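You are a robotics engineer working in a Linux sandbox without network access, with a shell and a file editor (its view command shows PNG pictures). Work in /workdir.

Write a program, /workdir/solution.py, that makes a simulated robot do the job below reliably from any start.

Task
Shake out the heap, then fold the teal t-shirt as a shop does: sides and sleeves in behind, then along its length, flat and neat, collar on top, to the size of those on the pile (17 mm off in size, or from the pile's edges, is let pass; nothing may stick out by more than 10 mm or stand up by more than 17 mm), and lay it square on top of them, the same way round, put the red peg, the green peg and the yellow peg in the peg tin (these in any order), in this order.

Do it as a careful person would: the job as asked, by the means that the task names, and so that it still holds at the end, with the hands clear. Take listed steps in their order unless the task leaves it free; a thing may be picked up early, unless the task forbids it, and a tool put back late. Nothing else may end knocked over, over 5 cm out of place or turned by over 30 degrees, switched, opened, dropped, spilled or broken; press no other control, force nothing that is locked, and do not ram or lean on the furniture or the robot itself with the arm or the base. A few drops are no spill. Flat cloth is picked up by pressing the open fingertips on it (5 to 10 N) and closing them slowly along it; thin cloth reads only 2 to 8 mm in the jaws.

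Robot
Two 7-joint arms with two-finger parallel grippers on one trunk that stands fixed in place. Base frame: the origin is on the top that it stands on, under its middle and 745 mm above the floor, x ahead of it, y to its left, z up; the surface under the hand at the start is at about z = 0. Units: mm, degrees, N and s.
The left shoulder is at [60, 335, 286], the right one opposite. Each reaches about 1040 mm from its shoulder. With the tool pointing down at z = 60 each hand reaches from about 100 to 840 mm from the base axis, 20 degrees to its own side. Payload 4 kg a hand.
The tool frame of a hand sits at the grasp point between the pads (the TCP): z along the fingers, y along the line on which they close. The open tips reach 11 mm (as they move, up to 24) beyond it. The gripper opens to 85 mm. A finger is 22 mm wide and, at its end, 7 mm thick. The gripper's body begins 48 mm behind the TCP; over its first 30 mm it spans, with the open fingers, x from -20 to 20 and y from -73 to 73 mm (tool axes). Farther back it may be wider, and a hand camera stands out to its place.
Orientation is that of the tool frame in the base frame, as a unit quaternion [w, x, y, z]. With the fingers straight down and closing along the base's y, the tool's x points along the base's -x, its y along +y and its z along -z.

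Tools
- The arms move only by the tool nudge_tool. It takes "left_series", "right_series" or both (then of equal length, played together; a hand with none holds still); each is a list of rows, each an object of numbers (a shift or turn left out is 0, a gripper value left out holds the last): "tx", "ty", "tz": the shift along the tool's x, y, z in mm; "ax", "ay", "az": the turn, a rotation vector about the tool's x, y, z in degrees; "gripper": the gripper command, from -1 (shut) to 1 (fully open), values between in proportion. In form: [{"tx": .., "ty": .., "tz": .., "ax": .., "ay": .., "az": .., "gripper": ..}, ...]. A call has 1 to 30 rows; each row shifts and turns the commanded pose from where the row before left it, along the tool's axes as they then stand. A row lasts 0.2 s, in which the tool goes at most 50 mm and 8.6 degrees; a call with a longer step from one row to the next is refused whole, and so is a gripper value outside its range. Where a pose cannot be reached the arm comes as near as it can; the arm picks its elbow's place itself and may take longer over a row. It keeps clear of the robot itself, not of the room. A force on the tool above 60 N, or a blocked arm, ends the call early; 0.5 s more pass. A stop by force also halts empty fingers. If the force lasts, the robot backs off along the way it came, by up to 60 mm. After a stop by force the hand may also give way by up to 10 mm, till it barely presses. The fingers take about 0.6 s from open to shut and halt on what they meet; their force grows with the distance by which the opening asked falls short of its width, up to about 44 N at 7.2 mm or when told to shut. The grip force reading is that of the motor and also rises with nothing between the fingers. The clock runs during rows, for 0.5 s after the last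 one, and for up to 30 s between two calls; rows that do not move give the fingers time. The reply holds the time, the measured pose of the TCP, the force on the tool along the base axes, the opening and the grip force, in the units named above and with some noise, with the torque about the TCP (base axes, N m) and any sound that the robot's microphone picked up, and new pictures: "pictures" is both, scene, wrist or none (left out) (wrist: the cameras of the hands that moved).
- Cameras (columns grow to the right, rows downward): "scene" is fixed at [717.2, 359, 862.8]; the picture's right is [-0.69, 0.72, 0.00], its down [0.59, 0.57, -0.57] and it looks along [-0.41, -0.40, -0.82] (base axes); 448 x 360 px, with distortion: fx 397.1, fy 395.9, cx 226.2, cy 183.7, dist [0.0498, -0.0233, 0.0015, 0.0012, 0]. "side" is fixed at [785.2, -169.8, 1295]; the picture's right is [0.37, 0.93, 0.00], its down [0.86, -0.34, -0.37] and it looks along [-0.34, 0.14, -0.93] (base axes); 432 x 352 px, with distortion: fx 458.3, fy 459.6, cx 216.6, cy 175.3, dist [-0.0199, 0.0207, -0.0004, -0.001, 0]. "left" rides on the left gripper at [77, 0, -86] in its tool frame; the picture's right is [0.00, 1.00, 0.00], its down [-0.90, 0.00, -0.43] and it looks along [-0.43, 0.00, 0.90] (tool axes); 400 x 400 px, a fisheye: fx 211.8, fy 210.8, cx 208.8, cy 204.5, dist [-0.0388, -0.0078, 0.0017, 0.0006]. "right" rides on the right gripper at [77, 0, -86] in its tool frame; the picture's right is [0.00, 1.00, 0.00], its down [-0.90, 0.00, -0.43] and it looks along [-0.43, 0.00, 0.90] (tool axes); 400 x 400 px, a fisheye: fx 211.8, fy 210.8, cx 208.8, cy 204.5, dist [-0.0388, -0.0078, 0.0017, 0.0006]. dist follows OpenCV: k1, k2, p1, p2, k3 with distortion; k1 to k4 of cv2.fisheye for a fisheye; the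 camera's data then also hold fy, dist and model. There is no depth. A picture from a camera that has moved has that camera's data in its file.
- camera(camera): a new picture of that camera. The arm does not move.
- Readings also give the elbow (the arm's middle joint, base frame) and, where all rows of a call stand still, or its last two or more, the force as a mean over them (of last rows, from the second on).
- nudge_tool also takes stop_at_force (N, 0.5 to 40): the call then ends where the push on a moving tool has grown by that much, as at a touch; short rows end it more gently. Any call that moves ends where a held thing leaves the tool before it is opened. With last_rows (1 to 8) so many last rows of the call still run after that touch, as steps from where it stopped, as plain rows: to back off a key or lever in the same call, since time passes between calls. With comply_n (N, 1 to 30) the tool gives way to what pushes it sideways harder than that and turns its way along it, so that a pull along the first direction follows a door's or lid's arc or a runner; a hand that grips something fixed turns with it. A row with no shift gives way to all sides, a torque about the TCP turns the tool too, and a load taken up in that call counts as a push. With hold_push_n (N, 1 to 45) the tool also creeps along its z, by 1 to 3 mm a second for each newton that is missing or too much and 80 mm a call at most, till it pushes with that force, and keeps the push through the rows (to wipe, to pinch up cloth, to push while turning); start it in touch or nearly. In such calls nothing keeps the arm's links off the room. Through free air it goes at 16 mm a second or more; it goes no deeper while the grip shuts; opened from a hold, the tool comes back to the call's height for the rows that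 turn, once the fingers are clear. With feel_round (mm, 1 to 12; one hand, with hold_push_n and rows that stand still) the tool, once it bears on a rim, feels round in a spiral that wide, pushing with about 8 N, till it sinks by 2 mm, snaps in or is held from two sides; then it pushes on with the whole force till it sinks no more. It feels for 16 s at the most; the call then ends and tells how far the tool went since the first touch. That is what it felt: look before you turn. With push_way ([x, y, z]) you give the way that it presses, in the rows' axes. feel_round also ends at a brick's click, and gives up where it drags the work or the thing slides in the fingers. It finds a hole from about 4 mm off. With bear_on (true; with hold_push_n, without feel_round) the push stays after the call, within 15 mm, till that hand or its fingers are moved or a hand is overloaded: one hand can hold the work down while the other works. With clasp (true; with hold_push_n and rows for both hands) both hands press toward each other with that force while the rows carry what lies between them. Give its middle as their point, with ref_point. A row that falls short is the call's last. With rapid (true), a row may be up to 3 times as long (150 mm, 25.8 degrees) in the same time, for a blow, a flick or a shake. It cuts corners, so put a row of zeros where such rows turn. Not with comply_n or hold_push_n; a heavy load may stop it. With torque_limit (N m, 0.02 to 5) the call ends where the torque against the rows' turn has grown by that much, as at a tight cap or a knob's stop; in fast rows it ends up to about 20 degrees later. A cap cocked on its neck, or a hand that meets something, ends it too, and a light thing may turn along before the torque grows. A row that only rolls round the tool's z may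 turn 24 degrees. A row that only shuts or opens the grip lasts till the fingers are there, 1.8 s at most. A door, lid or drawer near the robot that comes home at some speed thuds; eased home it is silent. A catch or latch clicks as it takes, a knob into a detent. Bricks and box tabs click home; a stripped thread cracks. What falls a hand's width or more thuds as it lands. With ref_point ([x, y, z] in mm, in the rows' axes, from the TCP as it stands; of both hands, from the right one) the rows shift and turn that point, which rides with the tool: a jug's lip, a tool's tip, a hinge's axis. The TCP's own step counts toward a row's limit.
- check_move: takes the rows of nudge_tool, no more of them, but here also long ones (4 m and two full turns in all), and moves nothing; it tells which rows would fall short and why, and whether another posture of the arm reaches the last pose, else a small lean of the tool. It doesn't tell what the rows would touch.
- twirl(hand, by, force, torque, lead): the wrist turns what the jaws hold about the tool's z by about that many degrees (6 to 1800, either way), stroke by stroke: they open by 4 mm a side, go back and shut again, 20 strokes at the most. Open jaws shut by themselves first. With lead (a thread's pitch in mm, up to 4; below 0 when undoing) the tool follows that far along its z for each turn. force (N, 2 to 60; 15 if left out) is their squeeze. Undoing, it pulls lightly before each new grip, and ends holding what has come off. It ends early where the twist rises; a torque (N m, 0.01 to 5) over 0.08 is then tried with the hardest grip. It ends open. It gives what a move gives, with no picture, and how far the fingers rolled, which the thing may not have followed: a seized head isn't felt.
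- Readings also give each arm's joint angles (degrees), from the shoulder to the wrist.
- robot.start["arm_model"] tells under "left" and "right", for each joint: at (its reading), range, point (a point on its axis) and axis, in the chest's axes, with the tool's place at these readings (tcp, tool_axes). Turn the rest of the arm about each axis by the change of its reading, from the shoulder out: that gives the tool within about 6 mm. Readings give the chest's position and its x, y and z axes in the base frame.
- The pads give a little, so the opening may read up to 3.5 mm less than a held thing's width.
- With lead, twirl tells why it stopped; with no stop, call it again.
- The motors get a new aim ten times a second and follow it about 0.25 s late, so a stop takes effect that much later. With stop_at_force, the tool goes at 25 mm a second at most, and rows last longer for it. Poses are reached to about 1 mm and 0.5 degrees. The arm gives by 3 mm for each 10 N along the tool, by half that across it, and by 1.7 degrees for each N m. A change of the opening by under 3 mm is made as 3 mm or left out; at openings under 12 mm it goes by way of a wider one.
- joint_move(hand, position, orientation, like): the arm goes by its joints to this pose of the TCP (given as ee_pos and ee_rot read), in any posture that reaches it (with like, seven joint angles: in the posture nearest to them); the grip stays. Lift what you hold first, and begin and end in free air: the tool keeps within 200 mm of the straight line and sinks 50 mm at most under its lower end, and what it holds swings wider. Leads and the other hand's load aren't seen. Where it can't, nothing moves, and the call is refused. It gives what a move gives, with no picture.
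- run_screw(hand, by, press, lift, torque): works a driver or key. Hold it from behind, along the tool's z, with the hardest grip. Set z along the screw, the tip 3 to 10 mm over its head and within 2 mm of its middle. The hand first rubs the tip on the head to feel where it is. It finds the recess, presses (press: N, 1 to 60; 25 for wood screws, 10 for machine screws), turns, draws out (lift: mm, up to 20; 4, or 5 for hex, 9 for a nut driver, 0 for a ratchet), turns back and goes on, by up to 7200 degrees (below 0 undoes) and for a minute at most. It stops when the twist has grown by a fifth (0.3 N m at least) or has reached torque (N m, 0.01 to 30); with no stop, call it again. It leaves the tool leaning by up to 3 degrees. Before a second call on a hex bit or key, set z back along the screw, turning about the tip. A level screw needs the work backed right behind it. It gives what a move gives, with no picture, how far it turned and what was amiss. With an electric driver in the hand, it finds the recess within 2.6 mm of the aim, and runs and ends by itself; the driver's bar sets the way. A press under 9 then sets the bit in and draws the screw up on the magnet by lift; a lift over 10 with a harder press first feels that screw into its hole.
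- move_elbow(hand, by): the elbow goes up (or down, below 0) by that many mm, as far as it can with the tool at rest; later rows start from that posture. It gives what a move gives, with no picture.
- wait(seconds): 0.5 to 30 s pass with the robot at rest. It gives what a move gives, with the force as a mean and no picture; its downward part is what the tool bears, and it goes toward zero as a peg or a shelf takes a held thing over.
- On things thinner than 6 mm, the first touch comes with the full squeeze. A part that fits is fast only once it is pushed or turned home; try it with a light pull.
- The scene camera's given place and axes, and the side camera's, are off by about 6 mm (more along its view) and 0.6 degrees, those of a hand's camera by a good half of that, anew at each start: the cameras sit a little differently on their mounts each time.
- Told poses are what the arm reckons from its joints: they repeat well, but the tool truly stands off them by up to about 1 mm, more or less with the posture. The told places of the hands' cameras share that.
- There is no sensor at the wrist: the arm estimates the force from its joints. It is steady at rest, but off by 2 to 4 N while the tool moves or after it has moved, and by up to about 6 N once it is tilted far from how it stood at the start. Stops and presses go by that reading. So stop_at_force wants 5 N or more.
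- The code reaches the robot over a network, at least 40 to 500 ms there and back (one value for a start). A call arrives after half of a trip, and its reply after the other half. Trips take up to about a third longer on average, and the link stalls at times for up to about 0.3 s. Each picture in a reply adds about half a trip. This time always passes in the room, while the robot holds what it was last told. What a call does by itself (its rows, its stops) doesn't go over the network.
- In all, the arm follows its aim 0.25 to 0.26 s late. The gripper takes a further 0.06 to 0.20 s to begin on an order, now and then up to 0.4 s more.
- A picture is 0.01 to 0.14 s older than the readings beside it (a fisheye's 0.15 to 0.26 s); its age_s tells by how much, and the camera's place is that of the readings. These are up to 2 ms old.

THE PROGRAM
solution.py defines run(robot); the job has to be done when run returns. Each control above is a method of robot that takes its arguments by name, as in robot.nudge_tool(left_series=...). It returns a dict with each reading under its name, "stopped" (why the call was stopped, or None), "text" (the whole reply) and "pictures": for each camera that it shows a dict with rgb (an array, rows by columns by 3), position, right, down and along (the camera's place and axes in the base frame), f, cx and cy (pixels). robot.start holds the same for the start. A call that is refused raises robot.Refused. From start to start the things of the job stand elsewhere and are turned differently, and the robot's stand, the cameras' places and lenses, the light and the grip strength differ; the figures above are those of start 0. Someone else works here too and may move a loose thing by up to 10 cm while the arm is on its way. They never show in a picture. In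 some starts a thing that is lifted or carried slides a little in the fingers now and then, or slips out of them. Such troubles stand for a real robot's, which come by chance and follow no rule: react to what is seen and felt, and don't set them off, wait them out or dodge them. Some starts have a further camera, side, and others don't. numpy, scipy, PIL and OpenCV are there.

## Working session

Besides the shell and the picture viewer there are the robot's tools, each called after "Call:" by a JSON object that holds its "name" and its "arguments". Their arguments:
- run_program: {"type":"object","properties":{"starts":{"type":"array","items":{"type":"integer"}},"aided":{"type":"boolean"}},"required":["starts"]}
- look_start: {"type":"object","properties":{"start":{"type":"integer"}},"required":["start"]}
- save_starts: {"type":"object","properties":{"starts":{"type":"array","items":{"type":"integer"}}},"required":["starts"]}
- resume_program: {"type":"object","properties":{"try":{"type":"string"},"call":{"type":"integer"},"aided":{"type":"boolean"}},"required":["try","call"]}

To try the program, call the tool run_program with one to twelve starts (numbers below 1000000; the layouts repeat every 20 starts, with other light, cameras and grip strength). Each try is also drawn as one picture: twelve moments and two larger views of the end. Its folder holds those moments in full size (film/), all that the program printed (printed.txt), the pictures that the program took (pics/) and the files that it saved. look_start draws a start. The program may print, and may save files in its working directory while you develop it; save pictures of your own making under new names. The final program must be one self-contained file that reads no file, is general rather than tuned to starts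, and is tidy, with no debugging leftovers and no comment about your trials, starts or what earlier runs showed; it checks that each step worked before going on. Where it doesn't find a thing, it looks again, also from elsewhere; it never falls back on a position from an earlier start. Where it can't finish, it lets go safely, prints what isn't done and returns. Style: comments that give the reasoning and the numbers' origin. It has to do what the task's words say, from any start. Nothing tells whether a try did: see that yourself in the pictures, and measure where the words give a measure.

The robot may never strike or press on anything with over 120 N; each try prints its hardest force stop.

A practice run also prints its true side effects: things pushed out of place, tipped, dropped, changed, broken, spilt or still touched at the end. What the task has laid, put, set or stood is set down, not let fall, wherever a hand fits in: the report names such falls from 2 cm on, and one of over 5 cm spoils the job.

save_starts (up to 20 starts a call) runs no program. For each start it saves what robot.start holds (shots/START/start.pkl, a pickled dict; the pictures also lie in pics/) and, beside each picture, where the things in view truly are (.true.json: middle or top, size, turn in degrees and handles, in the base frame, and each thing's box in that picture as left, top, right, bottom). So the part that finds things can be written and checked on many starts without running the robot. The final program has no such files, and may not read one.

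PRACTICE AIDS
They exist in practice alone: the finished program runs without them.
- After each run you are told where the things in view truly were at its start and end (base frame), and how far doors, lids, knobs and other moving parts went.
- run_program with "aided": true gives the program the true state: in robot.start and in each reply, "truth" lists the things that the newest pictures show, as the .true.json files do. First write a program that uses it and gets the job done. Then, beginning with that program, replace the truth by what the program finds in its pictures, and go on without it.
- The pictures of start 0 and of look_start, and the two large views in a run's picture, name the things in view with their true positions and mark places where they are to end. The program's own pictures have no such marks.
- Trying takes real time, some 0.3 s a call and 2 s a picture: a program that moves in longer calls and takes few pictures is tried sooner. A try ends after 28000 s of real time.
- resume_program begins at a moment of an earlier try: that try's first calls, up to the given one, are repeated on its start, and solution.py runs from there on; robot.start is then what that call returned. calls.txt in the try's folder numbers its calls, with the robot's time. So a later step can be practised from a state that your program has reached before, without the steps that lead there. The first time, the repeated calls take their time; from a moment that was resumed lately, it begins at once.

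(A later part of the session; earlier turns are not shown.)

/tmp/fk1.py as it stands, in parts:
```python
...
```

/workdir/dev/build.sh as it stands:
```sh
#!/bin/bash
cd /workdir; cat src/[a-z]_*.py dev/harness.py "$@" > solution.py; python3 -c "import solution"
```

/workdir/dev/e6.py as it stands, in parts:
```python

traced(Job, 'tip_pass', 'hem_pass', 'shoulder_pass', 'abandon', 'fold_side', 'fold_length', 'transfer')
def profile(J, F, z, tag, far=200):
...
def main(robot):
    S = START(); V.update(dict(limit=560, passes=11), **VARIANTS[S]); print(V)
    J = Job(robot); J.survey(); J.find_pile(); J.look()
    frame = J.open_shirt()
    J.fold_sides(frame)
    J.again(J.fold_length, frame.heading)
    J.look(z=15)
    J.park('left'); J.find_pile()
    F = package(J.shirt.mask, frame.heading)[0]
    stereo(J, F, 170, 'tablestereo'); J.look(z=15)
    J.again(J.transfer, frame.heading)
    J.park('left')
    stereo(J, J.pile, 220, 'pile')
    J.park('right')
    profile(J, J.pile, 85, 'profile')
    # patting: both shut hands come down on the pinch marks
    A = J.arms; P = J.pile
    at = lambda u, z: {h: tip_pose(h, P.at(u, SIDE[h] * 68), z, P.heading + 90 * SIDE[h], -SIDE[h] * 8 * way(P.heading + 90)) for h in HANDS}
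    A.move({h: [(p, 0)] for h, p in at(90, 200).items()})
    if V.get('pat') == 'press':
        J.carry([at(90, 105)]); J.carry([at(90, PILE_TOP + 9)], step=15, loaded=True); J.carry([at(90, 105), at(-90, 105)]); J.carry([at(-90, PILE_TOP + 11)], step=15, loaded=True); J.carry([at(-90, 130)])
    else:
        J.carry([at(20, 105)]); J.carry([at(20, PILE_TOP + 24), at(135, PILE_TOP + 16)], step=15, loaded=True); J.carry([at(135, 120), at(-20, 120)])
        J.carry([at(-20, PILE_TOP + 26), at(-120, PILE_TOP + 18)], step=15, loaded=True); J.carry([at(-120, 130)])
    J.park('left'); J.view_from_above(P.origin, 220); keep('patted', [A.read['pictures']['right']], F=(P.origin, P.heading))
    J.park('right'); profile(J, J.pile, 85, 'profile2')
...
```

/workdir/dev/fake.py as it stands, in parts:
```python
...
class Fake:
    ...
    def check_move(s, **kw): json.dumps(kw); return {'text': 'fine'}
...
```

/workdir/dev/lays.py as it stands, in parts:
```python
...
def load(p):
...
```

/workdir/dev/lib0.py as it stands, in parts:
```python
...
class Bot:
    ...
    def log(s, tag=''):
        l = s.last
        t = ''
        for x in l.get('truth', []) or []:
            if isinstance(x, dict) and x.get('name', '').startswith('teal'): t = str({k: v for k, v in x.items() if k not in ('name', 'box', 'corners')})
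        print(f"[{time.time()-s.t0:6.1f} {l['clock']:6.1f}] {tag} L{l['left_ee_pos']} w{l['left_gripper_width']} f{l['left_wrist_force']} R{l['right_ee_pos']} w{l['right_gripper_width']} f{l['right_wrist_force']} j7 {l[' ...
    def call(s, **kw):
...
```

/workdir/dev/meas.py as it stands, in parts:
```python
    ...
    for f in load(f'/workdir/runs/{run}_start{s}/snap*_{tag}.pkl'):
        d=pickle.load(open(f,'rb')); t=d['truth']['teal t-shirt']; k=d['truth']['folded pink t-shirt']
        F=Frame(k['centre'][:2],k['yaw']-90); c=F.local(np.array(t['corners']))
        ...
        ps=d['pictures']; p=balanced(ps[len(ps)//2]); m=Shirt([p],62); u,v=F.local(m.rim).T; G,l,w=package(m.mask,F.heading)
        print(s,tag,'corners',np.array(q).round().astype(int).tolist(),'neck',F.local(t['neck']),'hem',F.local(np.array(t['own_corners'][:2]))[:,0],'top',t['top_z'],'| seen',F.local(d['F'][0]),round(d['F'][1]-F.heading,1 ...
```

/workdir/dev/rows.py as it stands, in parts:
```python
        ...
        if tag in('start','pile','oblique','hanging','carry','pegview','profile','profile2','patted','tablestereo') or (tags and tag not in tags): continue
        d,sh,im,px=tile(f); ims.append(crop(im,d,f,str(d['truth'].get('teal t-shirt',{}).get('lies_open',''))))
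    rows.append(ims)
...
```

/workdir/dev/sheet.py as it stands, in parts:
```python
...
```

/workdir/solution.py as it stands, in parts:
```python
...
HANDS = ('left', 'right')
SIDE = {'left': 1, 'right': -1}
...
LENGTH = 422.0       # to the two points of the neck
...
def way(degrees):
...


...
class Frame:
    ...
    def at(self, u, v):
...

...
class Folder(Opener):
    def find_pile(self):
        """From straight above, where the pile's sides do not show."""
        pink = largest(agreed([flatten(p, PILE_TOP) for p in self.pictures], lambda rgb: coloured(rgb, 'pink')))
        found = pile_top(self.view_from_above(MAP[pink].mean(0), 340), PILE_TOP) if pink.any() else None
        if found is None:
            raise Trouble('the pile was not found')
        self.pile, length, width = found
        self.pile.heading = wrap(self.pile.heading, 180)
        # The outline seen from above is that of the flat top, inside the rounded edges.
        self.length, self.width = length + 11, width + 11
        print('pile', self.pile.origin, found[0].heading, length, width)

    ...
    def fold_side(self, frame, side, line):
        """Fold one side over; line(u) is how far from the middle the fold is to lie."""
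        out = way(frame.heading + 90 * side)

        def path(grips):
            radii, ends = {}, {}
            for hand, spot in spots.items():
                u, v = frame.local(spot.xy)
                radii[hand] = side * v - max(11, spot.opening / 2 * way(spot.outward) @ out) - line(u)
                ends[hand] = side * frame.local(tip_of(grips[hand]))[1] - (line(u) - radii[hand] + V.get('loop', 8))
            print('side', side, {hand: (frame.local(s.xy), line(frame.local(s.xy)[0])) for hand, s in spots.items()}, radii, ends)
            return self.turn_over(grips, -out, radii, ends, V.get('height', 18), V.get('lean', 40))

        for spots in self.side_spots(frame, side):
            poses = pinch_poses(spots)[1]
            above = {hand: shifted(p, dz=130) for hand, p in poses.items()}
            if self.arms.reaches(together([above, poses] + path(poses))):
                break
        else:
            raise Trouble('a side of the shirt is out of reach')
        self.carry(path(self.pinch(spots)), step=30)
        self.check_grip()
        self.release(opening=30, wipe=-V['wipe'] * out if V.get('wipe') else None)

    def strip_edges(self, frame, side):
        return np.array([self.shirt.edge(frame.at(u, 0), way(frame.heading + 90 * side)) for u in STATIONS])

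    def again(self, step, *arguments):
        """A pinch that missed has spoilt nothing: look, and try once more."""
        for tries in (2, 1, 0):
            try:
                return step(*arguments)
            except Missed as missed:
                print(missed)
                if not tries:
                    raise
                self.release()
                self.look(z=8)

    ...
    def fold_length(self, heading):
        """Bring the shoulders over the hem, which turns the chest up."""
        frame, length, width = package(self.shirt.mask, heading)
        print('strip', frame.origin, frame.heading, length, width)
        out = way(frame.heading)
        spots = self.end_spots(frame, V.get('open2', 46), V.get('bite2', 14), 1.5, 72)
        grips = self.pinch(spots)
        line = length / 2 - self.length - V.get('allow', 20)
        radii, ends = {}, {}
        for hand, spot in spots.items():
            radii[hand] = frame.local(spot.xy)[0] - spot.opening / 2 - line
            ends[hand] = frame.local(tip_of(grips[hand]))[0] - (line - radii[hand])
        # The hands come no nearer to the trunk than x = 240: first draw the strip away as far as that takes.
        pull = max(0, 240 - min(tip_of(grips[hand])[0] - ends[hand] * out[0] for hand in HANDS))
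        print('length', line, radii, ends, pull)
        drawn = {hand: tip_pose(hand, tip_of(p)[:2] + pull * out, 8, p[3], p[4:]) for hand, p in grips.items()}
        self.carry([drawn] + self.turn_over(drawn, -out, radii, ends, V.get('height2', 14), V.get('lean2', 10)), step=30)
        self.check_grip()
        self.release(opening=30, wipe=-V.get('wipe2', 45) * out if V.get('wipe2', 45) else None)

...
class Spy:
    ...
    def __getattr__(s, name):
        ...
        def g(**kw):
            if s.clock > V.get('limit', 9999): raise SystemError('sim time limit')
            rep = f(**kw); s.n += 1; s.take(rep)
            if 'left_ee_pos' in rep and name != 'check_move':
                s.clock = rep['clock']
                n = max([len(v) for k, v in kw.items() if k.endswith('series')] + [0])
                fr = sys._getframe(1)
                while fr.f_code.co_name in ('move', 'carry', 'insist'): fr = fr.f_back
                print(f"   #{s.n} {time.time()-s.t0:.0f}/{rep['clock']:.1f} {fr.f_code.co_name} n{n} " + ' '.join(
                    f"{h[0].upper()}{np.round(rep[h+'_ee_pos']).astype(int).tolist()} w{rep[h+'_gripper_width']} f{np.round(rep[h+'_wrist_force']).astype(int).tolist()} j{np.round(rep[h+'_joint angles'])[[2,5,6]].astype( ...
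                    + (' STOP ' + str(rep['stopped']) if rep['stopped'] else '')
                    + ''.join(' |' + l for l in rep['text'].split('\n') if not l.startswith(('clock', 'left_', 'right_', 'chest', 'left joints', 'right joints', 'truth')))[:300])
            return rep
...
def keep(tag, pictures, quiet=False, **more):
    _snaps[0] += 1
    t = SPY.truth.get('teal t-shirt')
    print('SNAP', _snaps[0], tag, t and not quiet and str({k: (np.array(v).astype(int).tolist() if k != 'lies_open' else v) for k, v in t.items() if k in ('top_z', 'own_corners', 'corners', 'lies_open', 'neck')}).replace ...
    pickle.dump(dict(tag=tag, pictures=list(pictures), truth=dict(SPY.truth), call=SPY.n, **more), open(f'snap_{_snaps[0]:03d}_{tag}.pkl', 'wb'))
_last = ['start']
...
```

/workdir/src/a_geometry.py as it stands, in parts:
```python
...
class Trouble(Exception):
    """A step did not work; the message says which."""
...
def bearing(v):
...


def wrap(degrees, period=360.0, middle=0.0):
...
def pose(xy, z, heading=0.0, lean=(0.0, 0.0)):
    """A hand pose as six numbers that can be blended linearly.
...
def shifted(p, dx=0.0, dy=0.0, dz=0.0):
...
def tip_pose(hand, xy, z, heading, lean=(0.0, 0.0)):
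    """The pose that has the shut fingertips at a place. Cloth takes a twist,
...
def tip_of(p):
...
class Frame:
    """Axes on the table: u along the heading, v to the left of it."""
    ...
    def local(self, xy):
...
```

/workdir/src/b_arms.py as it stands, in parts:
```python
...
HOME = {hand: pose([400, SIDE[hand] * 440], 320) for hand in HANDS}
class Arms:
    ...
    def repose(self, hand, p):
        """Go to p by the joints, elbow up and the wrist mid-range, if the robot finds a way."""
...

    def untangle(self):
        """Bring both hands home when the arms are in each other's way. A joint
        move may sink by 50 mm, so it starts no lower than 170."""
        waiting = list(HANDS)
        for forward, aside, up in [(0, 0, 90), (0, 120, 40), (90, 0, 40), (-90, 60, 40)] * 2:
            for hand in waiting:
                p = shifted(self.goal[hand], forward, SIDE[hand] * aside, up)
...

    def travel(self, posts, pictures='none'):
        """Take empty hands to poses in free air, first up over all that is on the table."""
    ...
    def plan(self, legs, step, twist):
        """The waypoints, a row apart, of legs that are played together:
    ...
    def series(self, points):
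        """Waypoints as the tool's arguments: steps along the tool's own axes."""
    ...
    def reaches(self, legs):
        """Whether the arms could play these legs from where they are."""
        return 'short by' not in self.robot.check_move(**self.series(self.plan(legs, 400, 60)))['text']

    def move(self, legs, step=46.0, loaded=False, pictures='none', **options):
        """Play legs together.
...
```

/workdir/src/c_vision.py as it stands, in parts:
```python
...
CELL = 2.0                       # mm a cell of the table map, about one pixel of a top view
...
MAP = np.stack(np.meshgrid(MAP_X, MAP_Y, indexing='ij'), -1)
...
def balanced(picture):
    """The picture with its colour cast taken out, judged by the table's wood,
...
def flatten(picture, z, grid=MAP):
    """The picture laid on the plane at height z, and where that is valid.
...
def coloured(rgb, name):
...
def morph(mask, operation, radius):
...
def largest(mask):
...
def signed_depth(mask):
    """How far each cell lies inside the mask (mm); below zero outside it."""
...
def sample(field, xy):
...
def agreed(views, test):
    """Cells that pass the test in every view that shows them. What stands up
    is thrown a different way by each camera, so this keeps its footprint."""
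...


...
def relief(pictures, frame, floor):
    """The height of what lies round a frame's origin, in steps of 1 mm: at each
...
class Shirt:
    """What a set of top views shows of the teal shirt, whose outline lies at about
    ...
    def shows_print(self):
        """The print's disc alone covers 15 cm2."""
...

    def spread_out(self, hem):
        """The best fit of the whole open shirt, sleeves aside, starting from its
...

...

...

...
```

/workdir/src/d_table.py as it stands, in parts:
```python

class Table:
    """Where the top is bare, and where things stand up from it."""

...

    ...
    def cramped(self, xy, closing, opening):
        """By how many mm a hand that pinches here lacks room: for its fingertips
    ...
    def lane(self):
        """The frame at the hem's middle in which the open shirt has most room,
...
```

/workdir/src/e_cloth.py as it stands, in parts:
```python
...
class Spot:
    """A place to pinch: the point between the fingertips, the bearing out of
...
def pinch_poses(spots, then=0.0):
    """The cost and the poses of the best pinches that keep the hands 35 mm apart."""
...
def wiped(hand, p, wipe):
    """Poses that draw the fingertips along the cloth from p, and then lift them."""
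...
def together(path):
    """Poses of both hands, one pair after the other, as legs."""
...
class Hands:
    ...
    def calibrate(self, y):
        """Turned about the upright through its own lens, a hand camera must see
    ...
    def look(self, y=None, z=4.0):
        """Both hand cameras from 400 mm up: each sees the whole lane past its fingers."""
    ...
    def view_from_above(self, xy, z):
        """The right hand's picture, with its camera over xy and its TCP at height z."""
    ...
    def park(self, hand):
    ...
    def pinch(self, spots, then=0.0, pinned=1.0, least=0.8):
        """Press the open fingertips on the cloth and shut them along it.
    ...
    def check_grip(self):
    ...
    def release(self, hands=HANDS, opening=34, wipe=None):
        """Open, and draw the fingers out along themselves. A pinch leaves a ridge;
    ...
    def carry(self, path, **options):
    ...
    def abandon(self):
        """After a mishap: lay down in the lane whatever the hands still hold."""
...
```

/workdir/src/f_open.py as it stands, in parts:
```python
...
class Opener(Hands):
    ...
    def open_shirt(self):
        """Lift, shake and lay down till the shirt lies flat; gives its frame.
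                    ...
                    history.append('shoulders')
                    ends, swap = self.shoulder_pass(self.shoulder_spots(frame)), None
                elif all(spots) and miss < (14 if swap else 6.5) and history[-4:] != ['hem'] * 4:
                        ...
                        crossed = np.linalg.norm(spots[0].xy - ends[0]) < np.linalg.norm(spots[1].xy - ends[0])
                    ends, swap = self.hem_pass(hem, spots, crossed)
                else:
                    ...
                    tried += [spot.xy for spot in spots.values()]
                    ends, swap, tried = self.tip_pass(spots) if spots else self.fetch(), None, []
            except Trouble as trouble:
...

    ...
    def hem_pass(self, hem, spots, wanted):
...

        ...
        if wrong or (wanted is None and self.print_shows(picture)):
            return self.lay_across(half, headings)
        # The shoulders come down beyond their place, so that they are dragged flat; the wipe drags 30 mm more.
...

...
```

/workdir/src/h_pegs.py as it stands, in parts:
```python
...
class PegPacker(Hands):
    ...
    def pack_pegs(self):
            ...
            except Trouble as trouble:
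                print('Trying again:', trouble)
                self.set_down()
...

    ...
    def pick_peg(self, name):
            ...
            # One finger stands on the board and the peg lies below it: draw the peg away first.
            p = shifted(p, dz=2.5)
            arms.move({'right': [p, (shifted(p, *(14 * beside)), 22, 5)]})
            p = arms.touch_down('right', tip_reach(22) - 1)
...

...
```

```bash
cd /workdir && python3 - <<'EOF'
p='src/h_pegs.py'; s=open(p).read()
s=s.replace("""            p = shifted(p, dz=2.5)
            arms.move({'right': [p, (shifted""","""            p = shifted(p, dz=1.2)
            arms.move({'right': [p, (shifted""")
open(p,'w').write(s)
EOF
cat > src/g_fold.py <<'EOF'


# ------------------------------------------------------------------ folding

PILE_TOP = 51.0      # two folded shirts on their board
THICK = 21.0         # each of them
NARROWER = 13.0      # the side folds' lines, than the pile: each fold bulges, and the collar's end spreads
LONGER = 22.0        # cloth that the fold across the length takes up
DRAG = 13.0          # the laid shirt springs back by this when it is let go
STATIONS = np.array([30, 90, 150, 210, 270, 330, 375])       # where the strip's width is measured

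# What the task lets pass (mm).
TOLERANCE = {'size': 17, 'edges': 17, 'sticks out': 10, 'stands up': 17}


class Folder(Opener):
    """Folds the open shirt and lays it on the pile."""

    def again(self, step, *arguments):
        """A pinch that missed has spoilt nothing: look, and try once more."""
        for _ in range(2):
            try:
                return step(*arguments)
            except Missed as missed:
                print('Trying again:', missed)
                self.release()
                self.look(z=8)
        return step(*arguments)

    def views_round(self, xy):
        """Four views, each from above one quarter of the pile. Each sees the edges
        next to it nearly end on, and together they tell heights."""
        self.park('left')
        return [self.view_from_above(xy + offset, 230) for offset in ((65, 60), (-45, 60), (-45, -60), (65, -60))]

    def find_pile(self):
        """The frame (u from the collar to the fold), size and height of the pile's top shirt."""
        def pink(pictures):
            mask = agreed([flatten(p, PILE_TOP - THICK / 2) for p in pictures], lambda rgb: coloured(rgb, 'pink'))
            mask = ndimage.binary_fill_holes(largest(morph(mask, cv2.MORPH_OPEN, 3)))
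            return mask if mask.sum() * CELL ** 2 > 25000 else None

        for y in (-200, -400, 200):
            self.look(y)
            mask = pink(self.pictures)
            if mask is not None:
                pictures = self.views_round(MAP[mask].mean(0))
                mask = pink(pictures)
            if mask is not None:
                break
        else:
            raise Trouble('the pile was not found')
        self.pile, self.length, self.width = package(mask)
        grid, heights = relief(pictures, self.pile, PILE_TOP - THICK)
        self.top = np.median(heights[sample(signed_depth(mask), grid) > 20])

    def turn_over(self, grips, across, radii, ends):
        """Poses that carry the pinched edge over its fold.

        across is the way from the edge to the fold and on, radii the cloth
        between each hand and the fold, ends how far each hand travels. The edge
        ends 13 mm up, on the layers beneath it.
        """
        path = []
        for angle in np.arange(22.5, 181, 22.5):
            c, s = way(angle)
            share = (1 - c) / 2
            poses = {}
            for hand, p in grips.items():
                # Under the circle round the fold, so that the cloth never pulls.
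                rise = min(0.9 * radii[hand] * s, 0.8 * radii[hand] * (1 - abs(c)) + 30 * s)
                poses[hand] = tip_pose(hand, tip_of(p)[:2] + across * ends[hand] * share, rise + 13 * share ** 0.5,
                                       p[3], p[4:] - across * angle / 18)
            path.append(poses)
        return path

    def side_spots(self, frame, side):
        """Ways to take a side, best first: by the hem and on the sleeve, where they
        lie farthest out. Turned a little, the hand by the hem can lean to reach farther."""
        out = way(frame.heading + 90 * side)

        def best(places):
            options = []
            for u, extra in places:
                edge = self.shirt.edge(frame.at(u, 0), out)
                for bite in (9, 15, 21):
                    spot = Spot(frame.at(u, side * (edge - bite)), bearing(out))
                    options.append((20 * self.table.cramped(spot.xy, spot.outward, 40) + bite + extra - 0.3 * edge, spot))
            return min(options, key=lambda option: option[0])[1]

        far = best([(u, 0.15 * abs(u - 340)) for u in range(280, 371, 10)])
        near = best([(22, 0), (34, 6), (50, 20)])
        options = []
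        for freedom, order in itertools.product((0, 45), (HANDS, HANDS[::-1])):
            spots = dict(zip(order, (Spot(near.xy, near.outward, freedom=freedom), far)))
            options.append((pinch_poses(spots)[0] + freedom + 10 * (order[0] == HANDS[side < 0]), spots))
        return [spots for _, spots in sorted(options, key=lambda option: option[0])]

    def fold_side(self, frame, side, line):
        """Fold one side over; line(u) is how far from the middle the fold is to lie."""
        out = way(frame.heading + 90 * side)

        def path(grips):
            radii, ends = {}, {}
            for hand, spot in spots.items():
                # The cloth is free from where the inner finger stood; the fold's bend takes 8 mm of it.
                u, v = frame.local(spot.xy)
                radii[hand] = side * v - spot.opening / 2 - line(u)
                ends[hand] = side * frame.local(tip_of(grips[hand]))[1] - (line(u) - radii[hand] + 8)
            return self.turn_over(grips, -out, radii, ends)

        for spots in self.side_spots(frame, side):
            poses = pinch_poses(spots)[1]
            legs = together([{hand: shifted(p, dz=130) for hand, p in poses.items()}, poses] + path(poses))
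            if self.arms.reaches({hand: leg + list(wiped(hand, leg[-1], -40 * out)) for hand, leg in legs.items()}):
                break
        else:
            raise Trouble('a side of the shirt is out of reach')
        self.carry(path(self.pinch(spots)), step=30)
        self.check_grip()
        self.release(opening=30, wipe=-40 * out)

    def strip_edges(self, frame, side):
        return np.array([self.shirt.edge(frame.at(u, 0), way(frame.heading + 90 * side)) for u in STATIONS])

    def fold_sides(self, frame):
        """The second fold makes up for where the first one came to lie."""
        half = (self.width - NARROWER) / 2
        self.again(self.fold_side, frame, -1, lambda u: half)
        self.look(z=6)
        done = np.poly1d(np.polyfit(STATIONS, self.strip_edges(frame, -1), 1))
        self.again(self.fold_side, frame, 1, lambda u: half + np.clip(half + 2 - done(u), -12, 12))
        self.look(z=8)
        widths = self.strip_edges(frame, 1) + self.strip_edges(frame, -1) - self.width
        self.demand({'size': max(widths.max(), -widths[3:].mean() - 6)})

    def end_spots(self, frame, opening, bite, floor, freedom=0):
        """The two corners at the far end of the strip or the folded shirt, 70 mm to either
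        side: on the shoulders beside the collar, and on the flaps that lie underneath."""
        out = way(frame.heading)
        spots = {}
        for hand in HANDS:
            start = frame.at(0, SIDE[hand] * 71)
            spots[hand] = Spot(start + (self.shirt.edge(start, out) - bite) * out, frame.heading, opening, freedom, floor)
        return spots

    def fold_length(self, heading):
        """Bring the shoulders over the hem, which turns the chest up."""
        frame, length, _ = package(self.shirt.mask, heading)
        out = way(frame.heading)
        spots = self.end_spots(frame, 46, 14, 1.5)
        grips = self.pinch(spots)
        line = length / 2 - self.length - LONGER
        radii, ends = {}, {}
        for hand, spot in spots.items():
            radii[hand] = frame.local(spot.xy)[0] - spot.opening / 2 - line
            ends[hand] = frame.local(tip_of(grips[hand]))[0] - (line - radii[hand])
        # The hands come no nearer to the trunk than x = 240: first draw the strip away as far as that takes.
        pull = max(0, 240 - min(tip_of(grips[hand])[0] - ends[hand] * out[0] for hand in HANDS))
        drawn = {hand: tip_pose(hand, tip_of(p)[:2] + pull * out, 8, p[3], p[4:]) for hand, p in grips.items()}
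        self.carry([drawn] + self.turn_over(drawn, -out, radii, ends), step=30)
        self.check_grip()
        self.release(opening=30, wipe=-45 * out)

    def transfer(self, heading, floor):
        """Take the folded shirt by its fold, peel it up, and lay it on the pile collar first."""
        frame, length, _ = package(self.shirt.mask, heading)
        # The outer finger stands 12 mm beyond the fold, so that all layers come.
        grips = self.pinch(self.end_spots(frame, 56, 16, floor + 3, 30), self.pile.heading - frame.heading)
        half = np.linalg.norm(tip_of(grips['left']) - tip_of(grips['right'])) / 2
        held, aside = np.mean([frame.local(tip_of(p)) for p in grips.values()], axis=0)
        hang = length - 36

        def over(place, u, z):
            return {hand: tip_pose(hand, place.at(u, aside + SIDE[hand] * half), z,
                                   grips[hand][3] + place.heading - frame.heading,
                                   -SIDE[hand] * 6 * way(place.heading + 90)) for hand in HANDS}

        # The collar comes down 20 mm beyond its place and is dragged there, which keeps the layers taut.
        first, last = -self.length / 2 - 20, held + DRAG
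        clear = hang + PILE_TOP + 50
        self.carry([over(frame, held - 25, floor + 50), over(frame, held - 0.7 * hang, floor + hang + 10),
                    over(frame, held - 0.7 * hang, clear), over(self.pile, first, clear)], step=35)
        self.check_grip()
        self.carry([over(self.pile, first, clear - 35), over(self.pile, first + 70, clear - 80),
                    over(self.pile, last - 30, PILE_TOP + 40), over(self.pile, last, PILE_TOP + 14)], step=25)
        self.check_grip()
        self.release(opening=40, wipe=40 * way(self.pile.heading))

    def inspect(self):
        """Measure the shirt on the pile by each of the task's terms (mm)."""
        pictures = self.views_round(self.pile.origin)
        # Against the white board, the middle of a blurred edge lies at a higher level than against wood.
        shirt = self.shirt = Shirt(pictures, PILE_TOP + 14, 0.07)
        if shirt.area < 0.6 * self.length * self.width or not shirt.shows_print():
            raise Trouble('the shirt does not lie on the pile with its chest up')
        pink = morph(agreed([flatten(p, PILE_TOP - THICK / 2) for p in pictures], lambda rgb: coloured(rgb, 'pink')),
                     cv2.MORPH_OPEN, 3)
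        if (abs(self.pile.local(MAP[pink])) > [self.length / 2 + 6, self.width / 2 + 6]).any(1).sum() > 40:
            raise Trouble('the pile has moved')
        frame, length, width = package(shirt.mask, self.pile.heading)
        own, placed = sides(shirt.rim, frame, length, width), sides(shirt.rim, self.pile, self.length, self.width)
        grid, heights = relief(pictures, self.pile, PILE_TOP)
        heights = heights[sample(shirt.depth, grid) > 10]
        widest = width + own[0].max() + own[1].max()
        return {'size': max(abs(length - self.length), abs(width - self.width), widest - self.width),
                'edges': max(abs(side).max() for side in placed),
                'sticks out': max(side.max() - np.median(side) for side in own),
                'stands up': heights.max() - min(np.median(heights), self.top + THICK)}

    def amiss(self, faults):
        return [name for name, fault in faults.items() if fault > self.strictness * TOLERANCE[name]]

    def demand(self, faults):
        if self.amiss(faults) and not self.last_attempt:
            raise Trouble('the fold is amiss in its %s' % ', '.join(self.amiss(faults)))

    def fold_and_lay(self):
        frame = self.open_shirt()
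        self.fold_sides(frame)
        self.again(self.fold_length, frame.heading)
        # The pile may have been moved meanwhile.
        self.find_pile()
        self.look(z=15)
        if not self.shirt.shows_print():
            raise Trouble('the fold has not turned the chest up')
        # Seen aslant from over the lane, the folded shirt's thickness adds 8 mm to its length.
        self.demand({'size': abs(package(self.shirt.mask, frame.heading)[1] - 8 - self.length)})
        self.again(self.transfer, frame.heading, 0)
        faults = self.inspect()
        for _ in range(2):
            if self.amiss(faults) != ['edges']:
                break
            self.transfer(self.pile.heading, PILE_TOP)
            faults = self.inspect()
        if self.amiss(faults):
            raise Trouble('the shirt on the pile is amiss: %s' % ', '.join(
                '%s %.0f mm' % (name, faults[name]) for name in self.amiss(faults)))

    def stack_shirt(self):
        """A fold that comes out badly is shaken out and made anew. The first
        attempts keep a margin to the task's limits, for the error of measuring."""
        self.find_pile()
        for self.strictness in (0.8, 0.87, 0.94, 1.0, 1.0):
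            try:
                return self.fold_and_lay()
            except Trouble as trouble:
                print('Trying again:', trouble)
                self.abandon()
        self.last_attempt = True
        self.fold_and_lay()
EOF
cat >> src/c_vision.py <<'EOF'
EOF
python3 - <<'EOF'
p='/workdir/src/c_vision.py'; s=open(p).read()
s=s.replace('''class Table:
''','''def sides(rim, frame, length, width):
    """How far an outline lies beyond a rectangle: along its left side, its right
    side, the fold, and at the collar's points. Rounded corners are left out."""
    u, v = frame.local(rim).T
    found = []
    for along, across, span, half in ((u, v, length, width), (u, -v, length, width), (v, u, width, length)):
        middle = np.arange(-0.34, 0.35, 0.04) * span
        found.append(np.array([across[abs(along - at) < 6].max(initial=0) for at in middle]))
        found[-1] = np.r_[found[-1], across.max()] + (CELL - half) / 2
    return found + [np.array([-u.min() + (CELL - length) / 2])]


class Table:
''')
open(p,'w').write(s)
EOF
cat > src/i_job.py <<'EOF'


# ------------------------------------------------------------------ the job

class Job(Folder, PegPacker):

    def __init__(self, robot):
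        super().__init__(robot)
        self.strictness = 1.0
        self.last_attempt = False

    def survey(self):
        """Bring both cameras over the heap, calibrate them, and choose the lane."""
        views = [flatten(balanced(p), 30) for p in self.robot.start['pictures'].values()]
        votes = sum((coloured(rgb, 'teal') & valid).astype(int) for rgb, valid in views)
        heap = largest(morph(votes >= min(2, votes.max()), cv2.MORPH_OPEN, 6))
        y = np.clip(MAP[heap].mean(0)[1], -250, 250) if votes.any() and heap.any() else 0.0
        # The hands start with their cameras towards the robot; they swing round where they have room.
        apart = {hand: pose([400, y + SIDE[hand] * 210], 380, self.arms.goal[hand][3]) for hand in HANDS}
        self.arms.travel(apart)
        for hand in HANDS:
            self.arms.repose(hand, pose(apart[hand], 380))
        self.calibrate(y)
        self.look(y)
        self.lane = self.table.lane()

    def do_shirt(self):
        self.survey()
        try:
            self.stack_shirt()
        finally:
            self.abandon()

    def clear_hands(self):
        self.arms.travel(HOME)


def run(robot):
    job = Job(robot)
    for name, step in (('folding and stacking the shirt', job.do_shirt), ('putting the pegs in the tin', job.pack_pegs),
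                       ('drawing the hands back', job.clear_hands)):
        try:
            step()
        except (Trouble, robot.Refused) as trouble:
            print('Not done: %s, because %s' % (name, trouble))
EOF
cat > dev/harness.py <<'EOF'

# ======== dev harness
import os, sys, time, pickle, traceback
def START(): return int(os.getcwd().split('start')[-1].split('_')[0])
V = {}
real_run = run
class Spy:
    def __init__(s, robot):
        s.r = robot; s.start = robot.start; s.Refused = robot.Refused; s.t0 = time.time(); s.n = 0; s.truth = {}; s.clock = 0
        s.take(robot.start)
    def take(s, rep):
        for x in rep.get('truth', []) or []:
            if 'centre' in x: s.truth[x['name']] = x
    def __getattr__(s, name):
        f = getattr(s.r, name)
        def g(**kw):
            if s.clock > V.get('limit', 9999): raise SystemError('sim time limit')
            rep = f(**kw); s.n += 1; s.take(rep)
            if name == 'check_move' and 'short by' in rep['text']: print('   CHECK', rep['text'][:260].replace('\n', ' | '))
            if 'left_ee_pos' in rep and name != 'check_move':
                s.clock = rep['clock']
                n = max([len(v) for k, v in kw.items() if k.endswith('series')] + [0])
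                fr = sys._getframe(1)
                while fr.f_code.co_name in ('move', 'carry', 'insist', 'travel', 'g'): fr = fr.f_back
                print(f"   #{s.n} {time.time()-s.t0:.0f}/{rep['clock']:.1f} {fr.f_code.co_name} n{n} " + ' '.join(
                    f"{h[0].upper()}{np.round(rep[h+'_ee_pos']).astype(int).tolist()} w{rep[h+'_gripper_width']} f{np.round(rep[h+'_wrist_force']).astype(int).tolist()} j{np.round(rep[h+'_joint angles'])[[2,5,6]].astype(int).tolist()} e{round(rep[h+'_elbow'][2])}".replace(', ', ',') for h in HANDS)
                    + (' STOP ' + str(rep['stopped']) if rep['stopped'] else '')
                    + ''.join(' |' + l for l in rep['text'].split('\n') if not l.startswith(('clock', 'left_', 'right_', 'chest', 'left joints', 'right joints', 'truth')))[:300])
            return rep
        return g
SPY = None
_snaps = [0]
def keep(tag, pictures, quiet=False, **more):
    _snaps[0] += 1
    t = SPY.truth.get('teal t-shirt')
    print('SNAP', _snaps[0], tag, t and not quiet and str({k: (np.array(v).astype(int).tolist() if k != 'lies_open' else v) for k, v in t.items() if k in ('top_z', 'own_corners', 'corners', 'lies_open', 'neck')}).replace(', ', ','))
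    pickle.dump(dict(tag=tag, pictures=list(pictures), truth=dict(SPY.truth), call=SPY.n, **more), open(f'snap_{_snaps[0]:03d}_{tag}.pkl', 'wb'))
_last = ['start']
def hook(cls, name, before=None, after=None):
    f = getattr(cls, name)
    def g(self, *a, **k):
        if before: before(self, *a, **k)
        r = f(self, *a, **k)
        if after: after(self, r, *a, **k)
        return r
    setattr(cls, name, g)
def _mark(name):
    def b(self, *a, **k): _last[0] = name.replace('_', ''); print('==', name)
    return b
for _n in ('tip_pass', 'hem_pass', 'shoulder_pass', 'abandon', 'fold_side', 'fold_length', 'transfer', 'fetch', 'lay_across'): hook(Job, _n, _mark(_n))
def _looked(J, r, y=None, z=4.0):
    tag = _last[0] if y is None or J.lane is None else 'side'
    keep(tag, J.pictures, quiet=tag == 'side', yc=J.lane.at(LENGTH / 2, 0)[1] if y is None else y, lane=J.lane and (J.lane.origin, J.lane.heading), z=z, done=True)
hook(Job, 'look', after=_looked)
def _round(J, r, xy): J.round = r
hook(Job, 'views_round', after=_round)
def _pile(J, r):
    k = SPY.truth.get('folded pink t-shirt'); F = k and Frame(k['centre'][:2], k['yaw'] - 90)
    print('PILE', J.pile.origin, round(J.pile.heading, 1), round(J.length, 1), round(J.width, 1), J.top, k and ('err', F.local(J.pile.origin), round(wrap(J.pile.heading - F.heading), 1)))
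    keep('pink', J.round, quiet=True, F=(J.pile.origin, J.pile.heading), done=True)
hook(Job, 'find_pile', after=_pile)
_inspect = Job.inspect
def _ins(J):
    try: r = _inspect(J); print('INSPECT', {k: round(float(v), 1) for k, v in r.items()}); return r
    finally: keep('pile', J.round, F=(J.pile.origin, J.pile.heading), size=(J.length, J.width, J.top), done=True)
Job.inspect = _ins
hook(Job, 'survey', after=lambda J, r: print('LANE', J.lane.origin, J.lane.heading, 'errors', J.errors))
hook(Job, 'demand', before=lambda J, f: print('DEMAND', {k: round(float(v), 1) for k, v in f.items()}))
hook(Job, 'strip_edges', after=lambda J, r, f, s: print('edges', s, r.round()))
hook(Shirt, 'hem', after=lambda S, r, e=None: print('hem', round(r[1]), round(r[2], 1), 'print', S.shows_print()))
hook(Shirt, 'spread_out', after=lambda S, r, h: print('lie', r[0].origin, round(r[0].heading), {k: round(v) for k, v in r[1].items()}))
hook(Arms, 'untangle', before=lambda A: print('UNTANGLE'))
_package = package
def package(mask, heading=None):
    r = _package(mask, heading); print('package', r[0].origin, round(r[0].heading, 1), round(r[1], 1), round(r[2], 1)); return r
def harness(main):
    def run(robot):
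        global SPY
        out = sys.stdout; sys.stdout = open('log.txt', 'w', buffering=1)
        np.set_printoptions(legacy='1.25', precision=1, suppress=True)
        SPY = Spy(robot); err = None
        try: main(SPY)
        except Exception: traceback.print_exc(file=sys.stdout); err = traceback.format_exc()[-200:]
        sys.stdout = out
        print('real', round(time.time() - SPY.t0), err or '')
    return run
EOF
cat > dev/e7.py <<'EOF'

def dry(J):
    A = J.arms; L = J.lane
    def chk(name, legs):
        r = SPY.r.check_move(**A.series(A.plan(legs, 400, 60))); print('DRY', name, r['text'][:250].replace('\n', ' | ') if 'short by' in r['text'] else 'ok')
    for side in (1, -1):
        out = way(L.heading + 90 * side)
        for freedom, order in itertools.product((0, 45), (HANDS, HANDS[::-1])):
            near, far = Spot(L.at(22 + 15, side * 149), bearing(out), freedom=freedom), Spot(L.at(355, side * 200), bearing(out))
            held = dict(zip(order, (near, far))); c, g = pinch_poses(held)
            R = dict(zip(order, (41, 92)))
            legs = together([{h: shifted(q, dz=130) for h, q in g.items()}, g] + J.turn_over(g, -out, R, {h: 2 * R[h] - 8 for h in R}))
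            chk(f'side{side} near={order[0]} f{freedom} cost{c:.0f}', {h: l + list(wiped(h, l[-1], -40 * out)) for h, l in legs.items()})
def main(robot):
    J = Job(robot); J.survey(); J.find_pile(); J.look()
    try: dry(J)
    except Exception: traceback.print_exc(file=sys.stdout)
    # camera check: the pile by each hand from a standard pose
    for h in HANDS:
        p = J.pictures[HANDS.index(h)]
    keep('cal', J.pictures, errors=J.errors, raw=[J.arms.read['pictures'].get(h) for h in HANDS])
    if START() % 2:
        # arms tangled on purpose
        y = J.lane.at(200, 0)[1]
        try:
            J.arms.move({'left': [pose([560, y + 60], 200, -90), pose([600, y - 70], 150, -90)], 'right': [pose([300, y - 60], 200, 90), pose([280, y + 90], 150, 90)]})
        except Trouble as t: print(t)
        J.arms.untangle(); J.look()
    J.pack_pegs(); J.clear_hands()
run = harness(main)
EOF
dev/build.sh dev/e7.py && python3 - <<'EOF'
import json
for s in range(20):
    t=json.load(open(f'/workdir/shots/{s}/pics/000_scene.true.json'))['things']
    print(s,[(x['name'][7:11],x['size'],x['foot_top_z'],x['centre'][:2]) for x in t if x['name'].startswith('folded')])
EOF
```

```text
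0 [('pink', [189.0, 229.0, 21.0], [30.0, 51.0], [295.0, -103.0]), ('yell', [189.0, 229.0, 21.0], [7.0, 31.0], [289.0, -94.0])]
1 [('pink', [189.0, 229.0, 21.0], [30.0, 51.0], [351.0, -299.0]), ('yell', [189.0, 229.0, 21.0], [7.0, 31.0], [342.0, -283.0])]
2 [('pink', [189.0, 229.0, 21.0], [30.0, 51.0], [338.0, -288.0]), ('yell', [189.0, 229.0, 21.0], [7.0, 31.0], [325.0, -289.0])]
3 [('pink', [189.0, 229.0, 21.0], [30.0, 51.0], [375.0, -356.0]), ('yell', [189.0, 229.0, 21.0], [7.0, 31.0], [361.0, -352.0])]
4 [('pink', [189.0, 229.0, 21.0], [30.0, 51.0], [331.0, -308.0]), ('yell', [189.0, 229.0, 21.0], [7.0, 31.0], [324.0, -298.0])]
5 [('pink', [189.0, 229.0, 21.0], [30.0, 51.0], [358.0, -421.0]), ('yell', [189.0, 229.0, 21.0], [7.0, 31.0], [345.0, -421.0])]
6 [('pink', [189.0, 229.0, 21.0], [30.0, 51.0], [359.0, -281.0]), ('yell', [189.0, 229.0, 21.0], [7.0, 31.0], [346.0, -276.0])]
7 [('pink', [189.0, 229.0, 21.0], [30.0, 51.0], [342.0, -104.0]), ('yell', [189.0, 229.0, 21.0], [7.0, 31.0], [329.0, -99.0])]
8 [('pink', [189.0, 229.0, 21.0], [30.0, 51.0], [328.0, -352.0]), ('yell', [189.0, 229.0, 21.0], [7.0, 31.0], [318.0, -342.0])]
9 [('pink', [189.0, 229.0, 21.0], [30.0, 51.0], [297.0, -429.0]), ('yell', [189.0, 229.0, 21.0], [7.0, 31.0], [287.0, -419.0])]
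10 [('pink', [189.0, 229.0, 21.0], [30.0, 51.0], [349.0, -452.0]), ('yell', [189.0, 229.0, 21.0], [7.0, 31.0], [337.0, -449.0])]
11 [('pink', [189.0, 229.0, 21.0], [30.0, 51.0], [334.0, -352.0]), ('yell', [189.0, 229.0, 21.0], [7.0, 31.0], [322.0, -347.0])]
12 [('pink', [189.0, 229.0, 21.0], [30.0, 51.0], [335.0, -477.0]), ('yell', [189.0, 229.0, 21.0], [7.0, 31.0], [323.0, -472.0])]
13 [('pink', [189.0, 229.0, 21.0], [30.0, 51.0], [356.0, -364.0]), ('yell', [189.0, 229.0, 21.0], [7.0, 31.0], [343.0, -364.0])]
14 [('pink', [189.0, 229.0, 21.0], [30.0, 51.0], [360.0, -378.0]), ('yell', [189.0, 229.0, 21.0], [7.0, 31.0], [350.0, -367.0])]
15 [('pink', [189.0, 229.0, 21.0], [30.0, 51.0], [348.0, -373.0]), ('yell', [189.0, 229.0, 21.0], [7.0, 31.0], [338.0, -363.0])]
16 [('pink', [189.0, 229.0, 21.0], [30.0, 51.0], [333.0, -239.0]), ('yell', [189.0, 229.0, 21.0], [7.0, 31.0], [322.0, -230.0])]
17 [('pink', [189.0, 229.0, 21.0], [30.0, 51.0], [373.0, -245.0]), ('yell', [189.0, 229.0, 21.0], [7.0, 31.0], [363.0, -236.0])]
18 [('pink', [189.0, 229.0, 21.0], [30.0, 51.0], [298.0, -416.0]), ('yell', [189.0, 229.0, 21.0], [7.0, 31.0], [285.0, -416.0])]
19 [('pink', [189.0, 229.0, 21.0], [30.0, 51.0], [347.0, -292.0]), ('yell', [189.0, 229.0, 21.0], [7.0, 31.0], [334.0, -291.0])]
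```

```bash
cd /workdir && cat > /tmp/ins.py <<'EOF'
import sys
sys.path[:0]=['/workdir/dev']
from lays import *
import time
np.set_printoptions(legacy='1.25',precision=0,suppress=True)
run=sys.argv[1]
for s in sys.argv[2].split(','):
  for f in load(f'/workdir/runs/{run}_start{s}/snap*_pile.pkl'):
    d=pickle.load(open(f,'rb')); t=d['truth']['teal t-shirt']
    J=Job.__new__(Job); J.pile=Frame(*d['F']); J.length,J.width,J.top=d.get('size',(229,189,51))
    J.views_round=lambda xy:[p if d.get('done') else balanced(p) for p in d['pictures']]
    t0=time.time()
    try: r={k:round(float(v),1) for k,v in J.inspect().items()}
    except Trouble as e: r=e
    print(s,r,'top',t['top_z'],round(time.time()-t0,1))
EOF
python3 /tmp/ins.py 008 1,2,3,4,5,6,7,9,12; python3 /tmp/fk1.py 7 4:01 ; tail -5 /tmp/fk/x_start7/log.txt | cut -c1-200
```

```text
real 37 workdir/solution.py", line 1517, in pack_pegs
    raise Trouble('not in the tin: the %s peg' % ', the '.join(self.pegs_outside()))
solution.Trouble: not in the tin: the red, the green, the yellow peg

    J.pack_pegs(); J.clear_hands()
    ~~~~~~~~~~~^^
  File "/workdir/solution.py", line 1517, in pack_pegs
    raise Trouble('not in the tin: the %s peg' % ', the '.join(self.pegs_outside()))
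solution.Trouble: not in the tin: the red, the green, the yellow pegTraceback (most recent call last):
  File "/tmp/ins.py", line 13, in <module>
    try: r={k:round(float(v),1) for k,v in J.inspect().items()}
                                           ~~~~~~~~~^^
  File "<string>", line 1362, in inspect
NameError: name 'sides' is not defined
```

```bash
cd /workdir && grep -n "def sides\|class Table" src/*.py; tail -5 src/c_vision.py; head -8 src/d_table.py
```

```text
src/d_table.py:3:class Table:
    frame = Frame(turned([middle, (left + right) / 2], heading), heading)
    if not known and frame.local(MAP[mask]).mean(0)[0] < 0:
        frame.heading += 180
    frame.heading = wrap(frame.heading)
    return frame, np.ptp(u) + CELL, left - right + CELL


class Table:
    """Where the top is bare, and where things stand up from it."""

    def __init__(self):
        self.bare = np.zeros(MAP.shape[:2], bool)
        self.tall = np.zeros(MAP.shape[:2], bool)
```

```bash
cd /workdir && cat >> src/c_vision.py <<'EOF'


def sides(rim, frame, length, width):
    """How far an outline lies beyond a rectangle: along its left side, its right side
    and the fold, rounded corners left out, and at the collar's points."""
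    u, v = frame.local(rim).T
    found = []
    for along, out, span, size in ((u, v, length, width), (u, -v, length, width), (v, u, width, length)):
        straight = [out[abs(along - at) < 6].max(initial=0) for at in np.linspace(-0.34, 0.34, 18) * span]
        found.append(np.array(straight + [out.max()]) + (CELL - size) / 2)
    return found + [np.array([(CELL - length) / 2 - u.min()])]
EOF
dev/build.sh dev/e7.py; python3 /tmp/ins.py 008 1,2,3,4,5,6,7,9,12
```

```text
1 {'size': 15.7, 'edges': 10.2, 'sticks out': 6.2, 'stands up': 47.0} top 87.0 1.4
2 {'size': 16.0, 'edges': 20.1, 'sticks out': 4.1, 'stands up': 45.0} top 89.0 1.4
3 {'size': 6.7, 'edges': 12.3, 'sticks out': 2.6, 'stands up': 48.0} top 91.0 1.3
4 the shirt does not lie on the pile with its chest up top 81.0 0.1
5 {'size': 12.1, 'edges': 11.8, 'sticks out': 4.0, 'stands up': 23.0} top 83.0 1.4
6 {'size': 27.3, 'edges': 13.9, 'sticks out': 3.4, 'stands up': 43.0} top 86.0 1.3
7 {'size': 20.9, 'edges': 12.5, 'sticks out': 2.5, 'stands up': 43.0} top 83.0 1.4
9 {'size': 15.8, 'edges': 20.0, 'sticks out': 2.6, 'stands up': 43.0} top 90.0 1.3
12 {'size': 33.2, 'edges': 43.7, 'sticks out': 10.4, 'stands up': 43.0} top 96.0 1.3
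```

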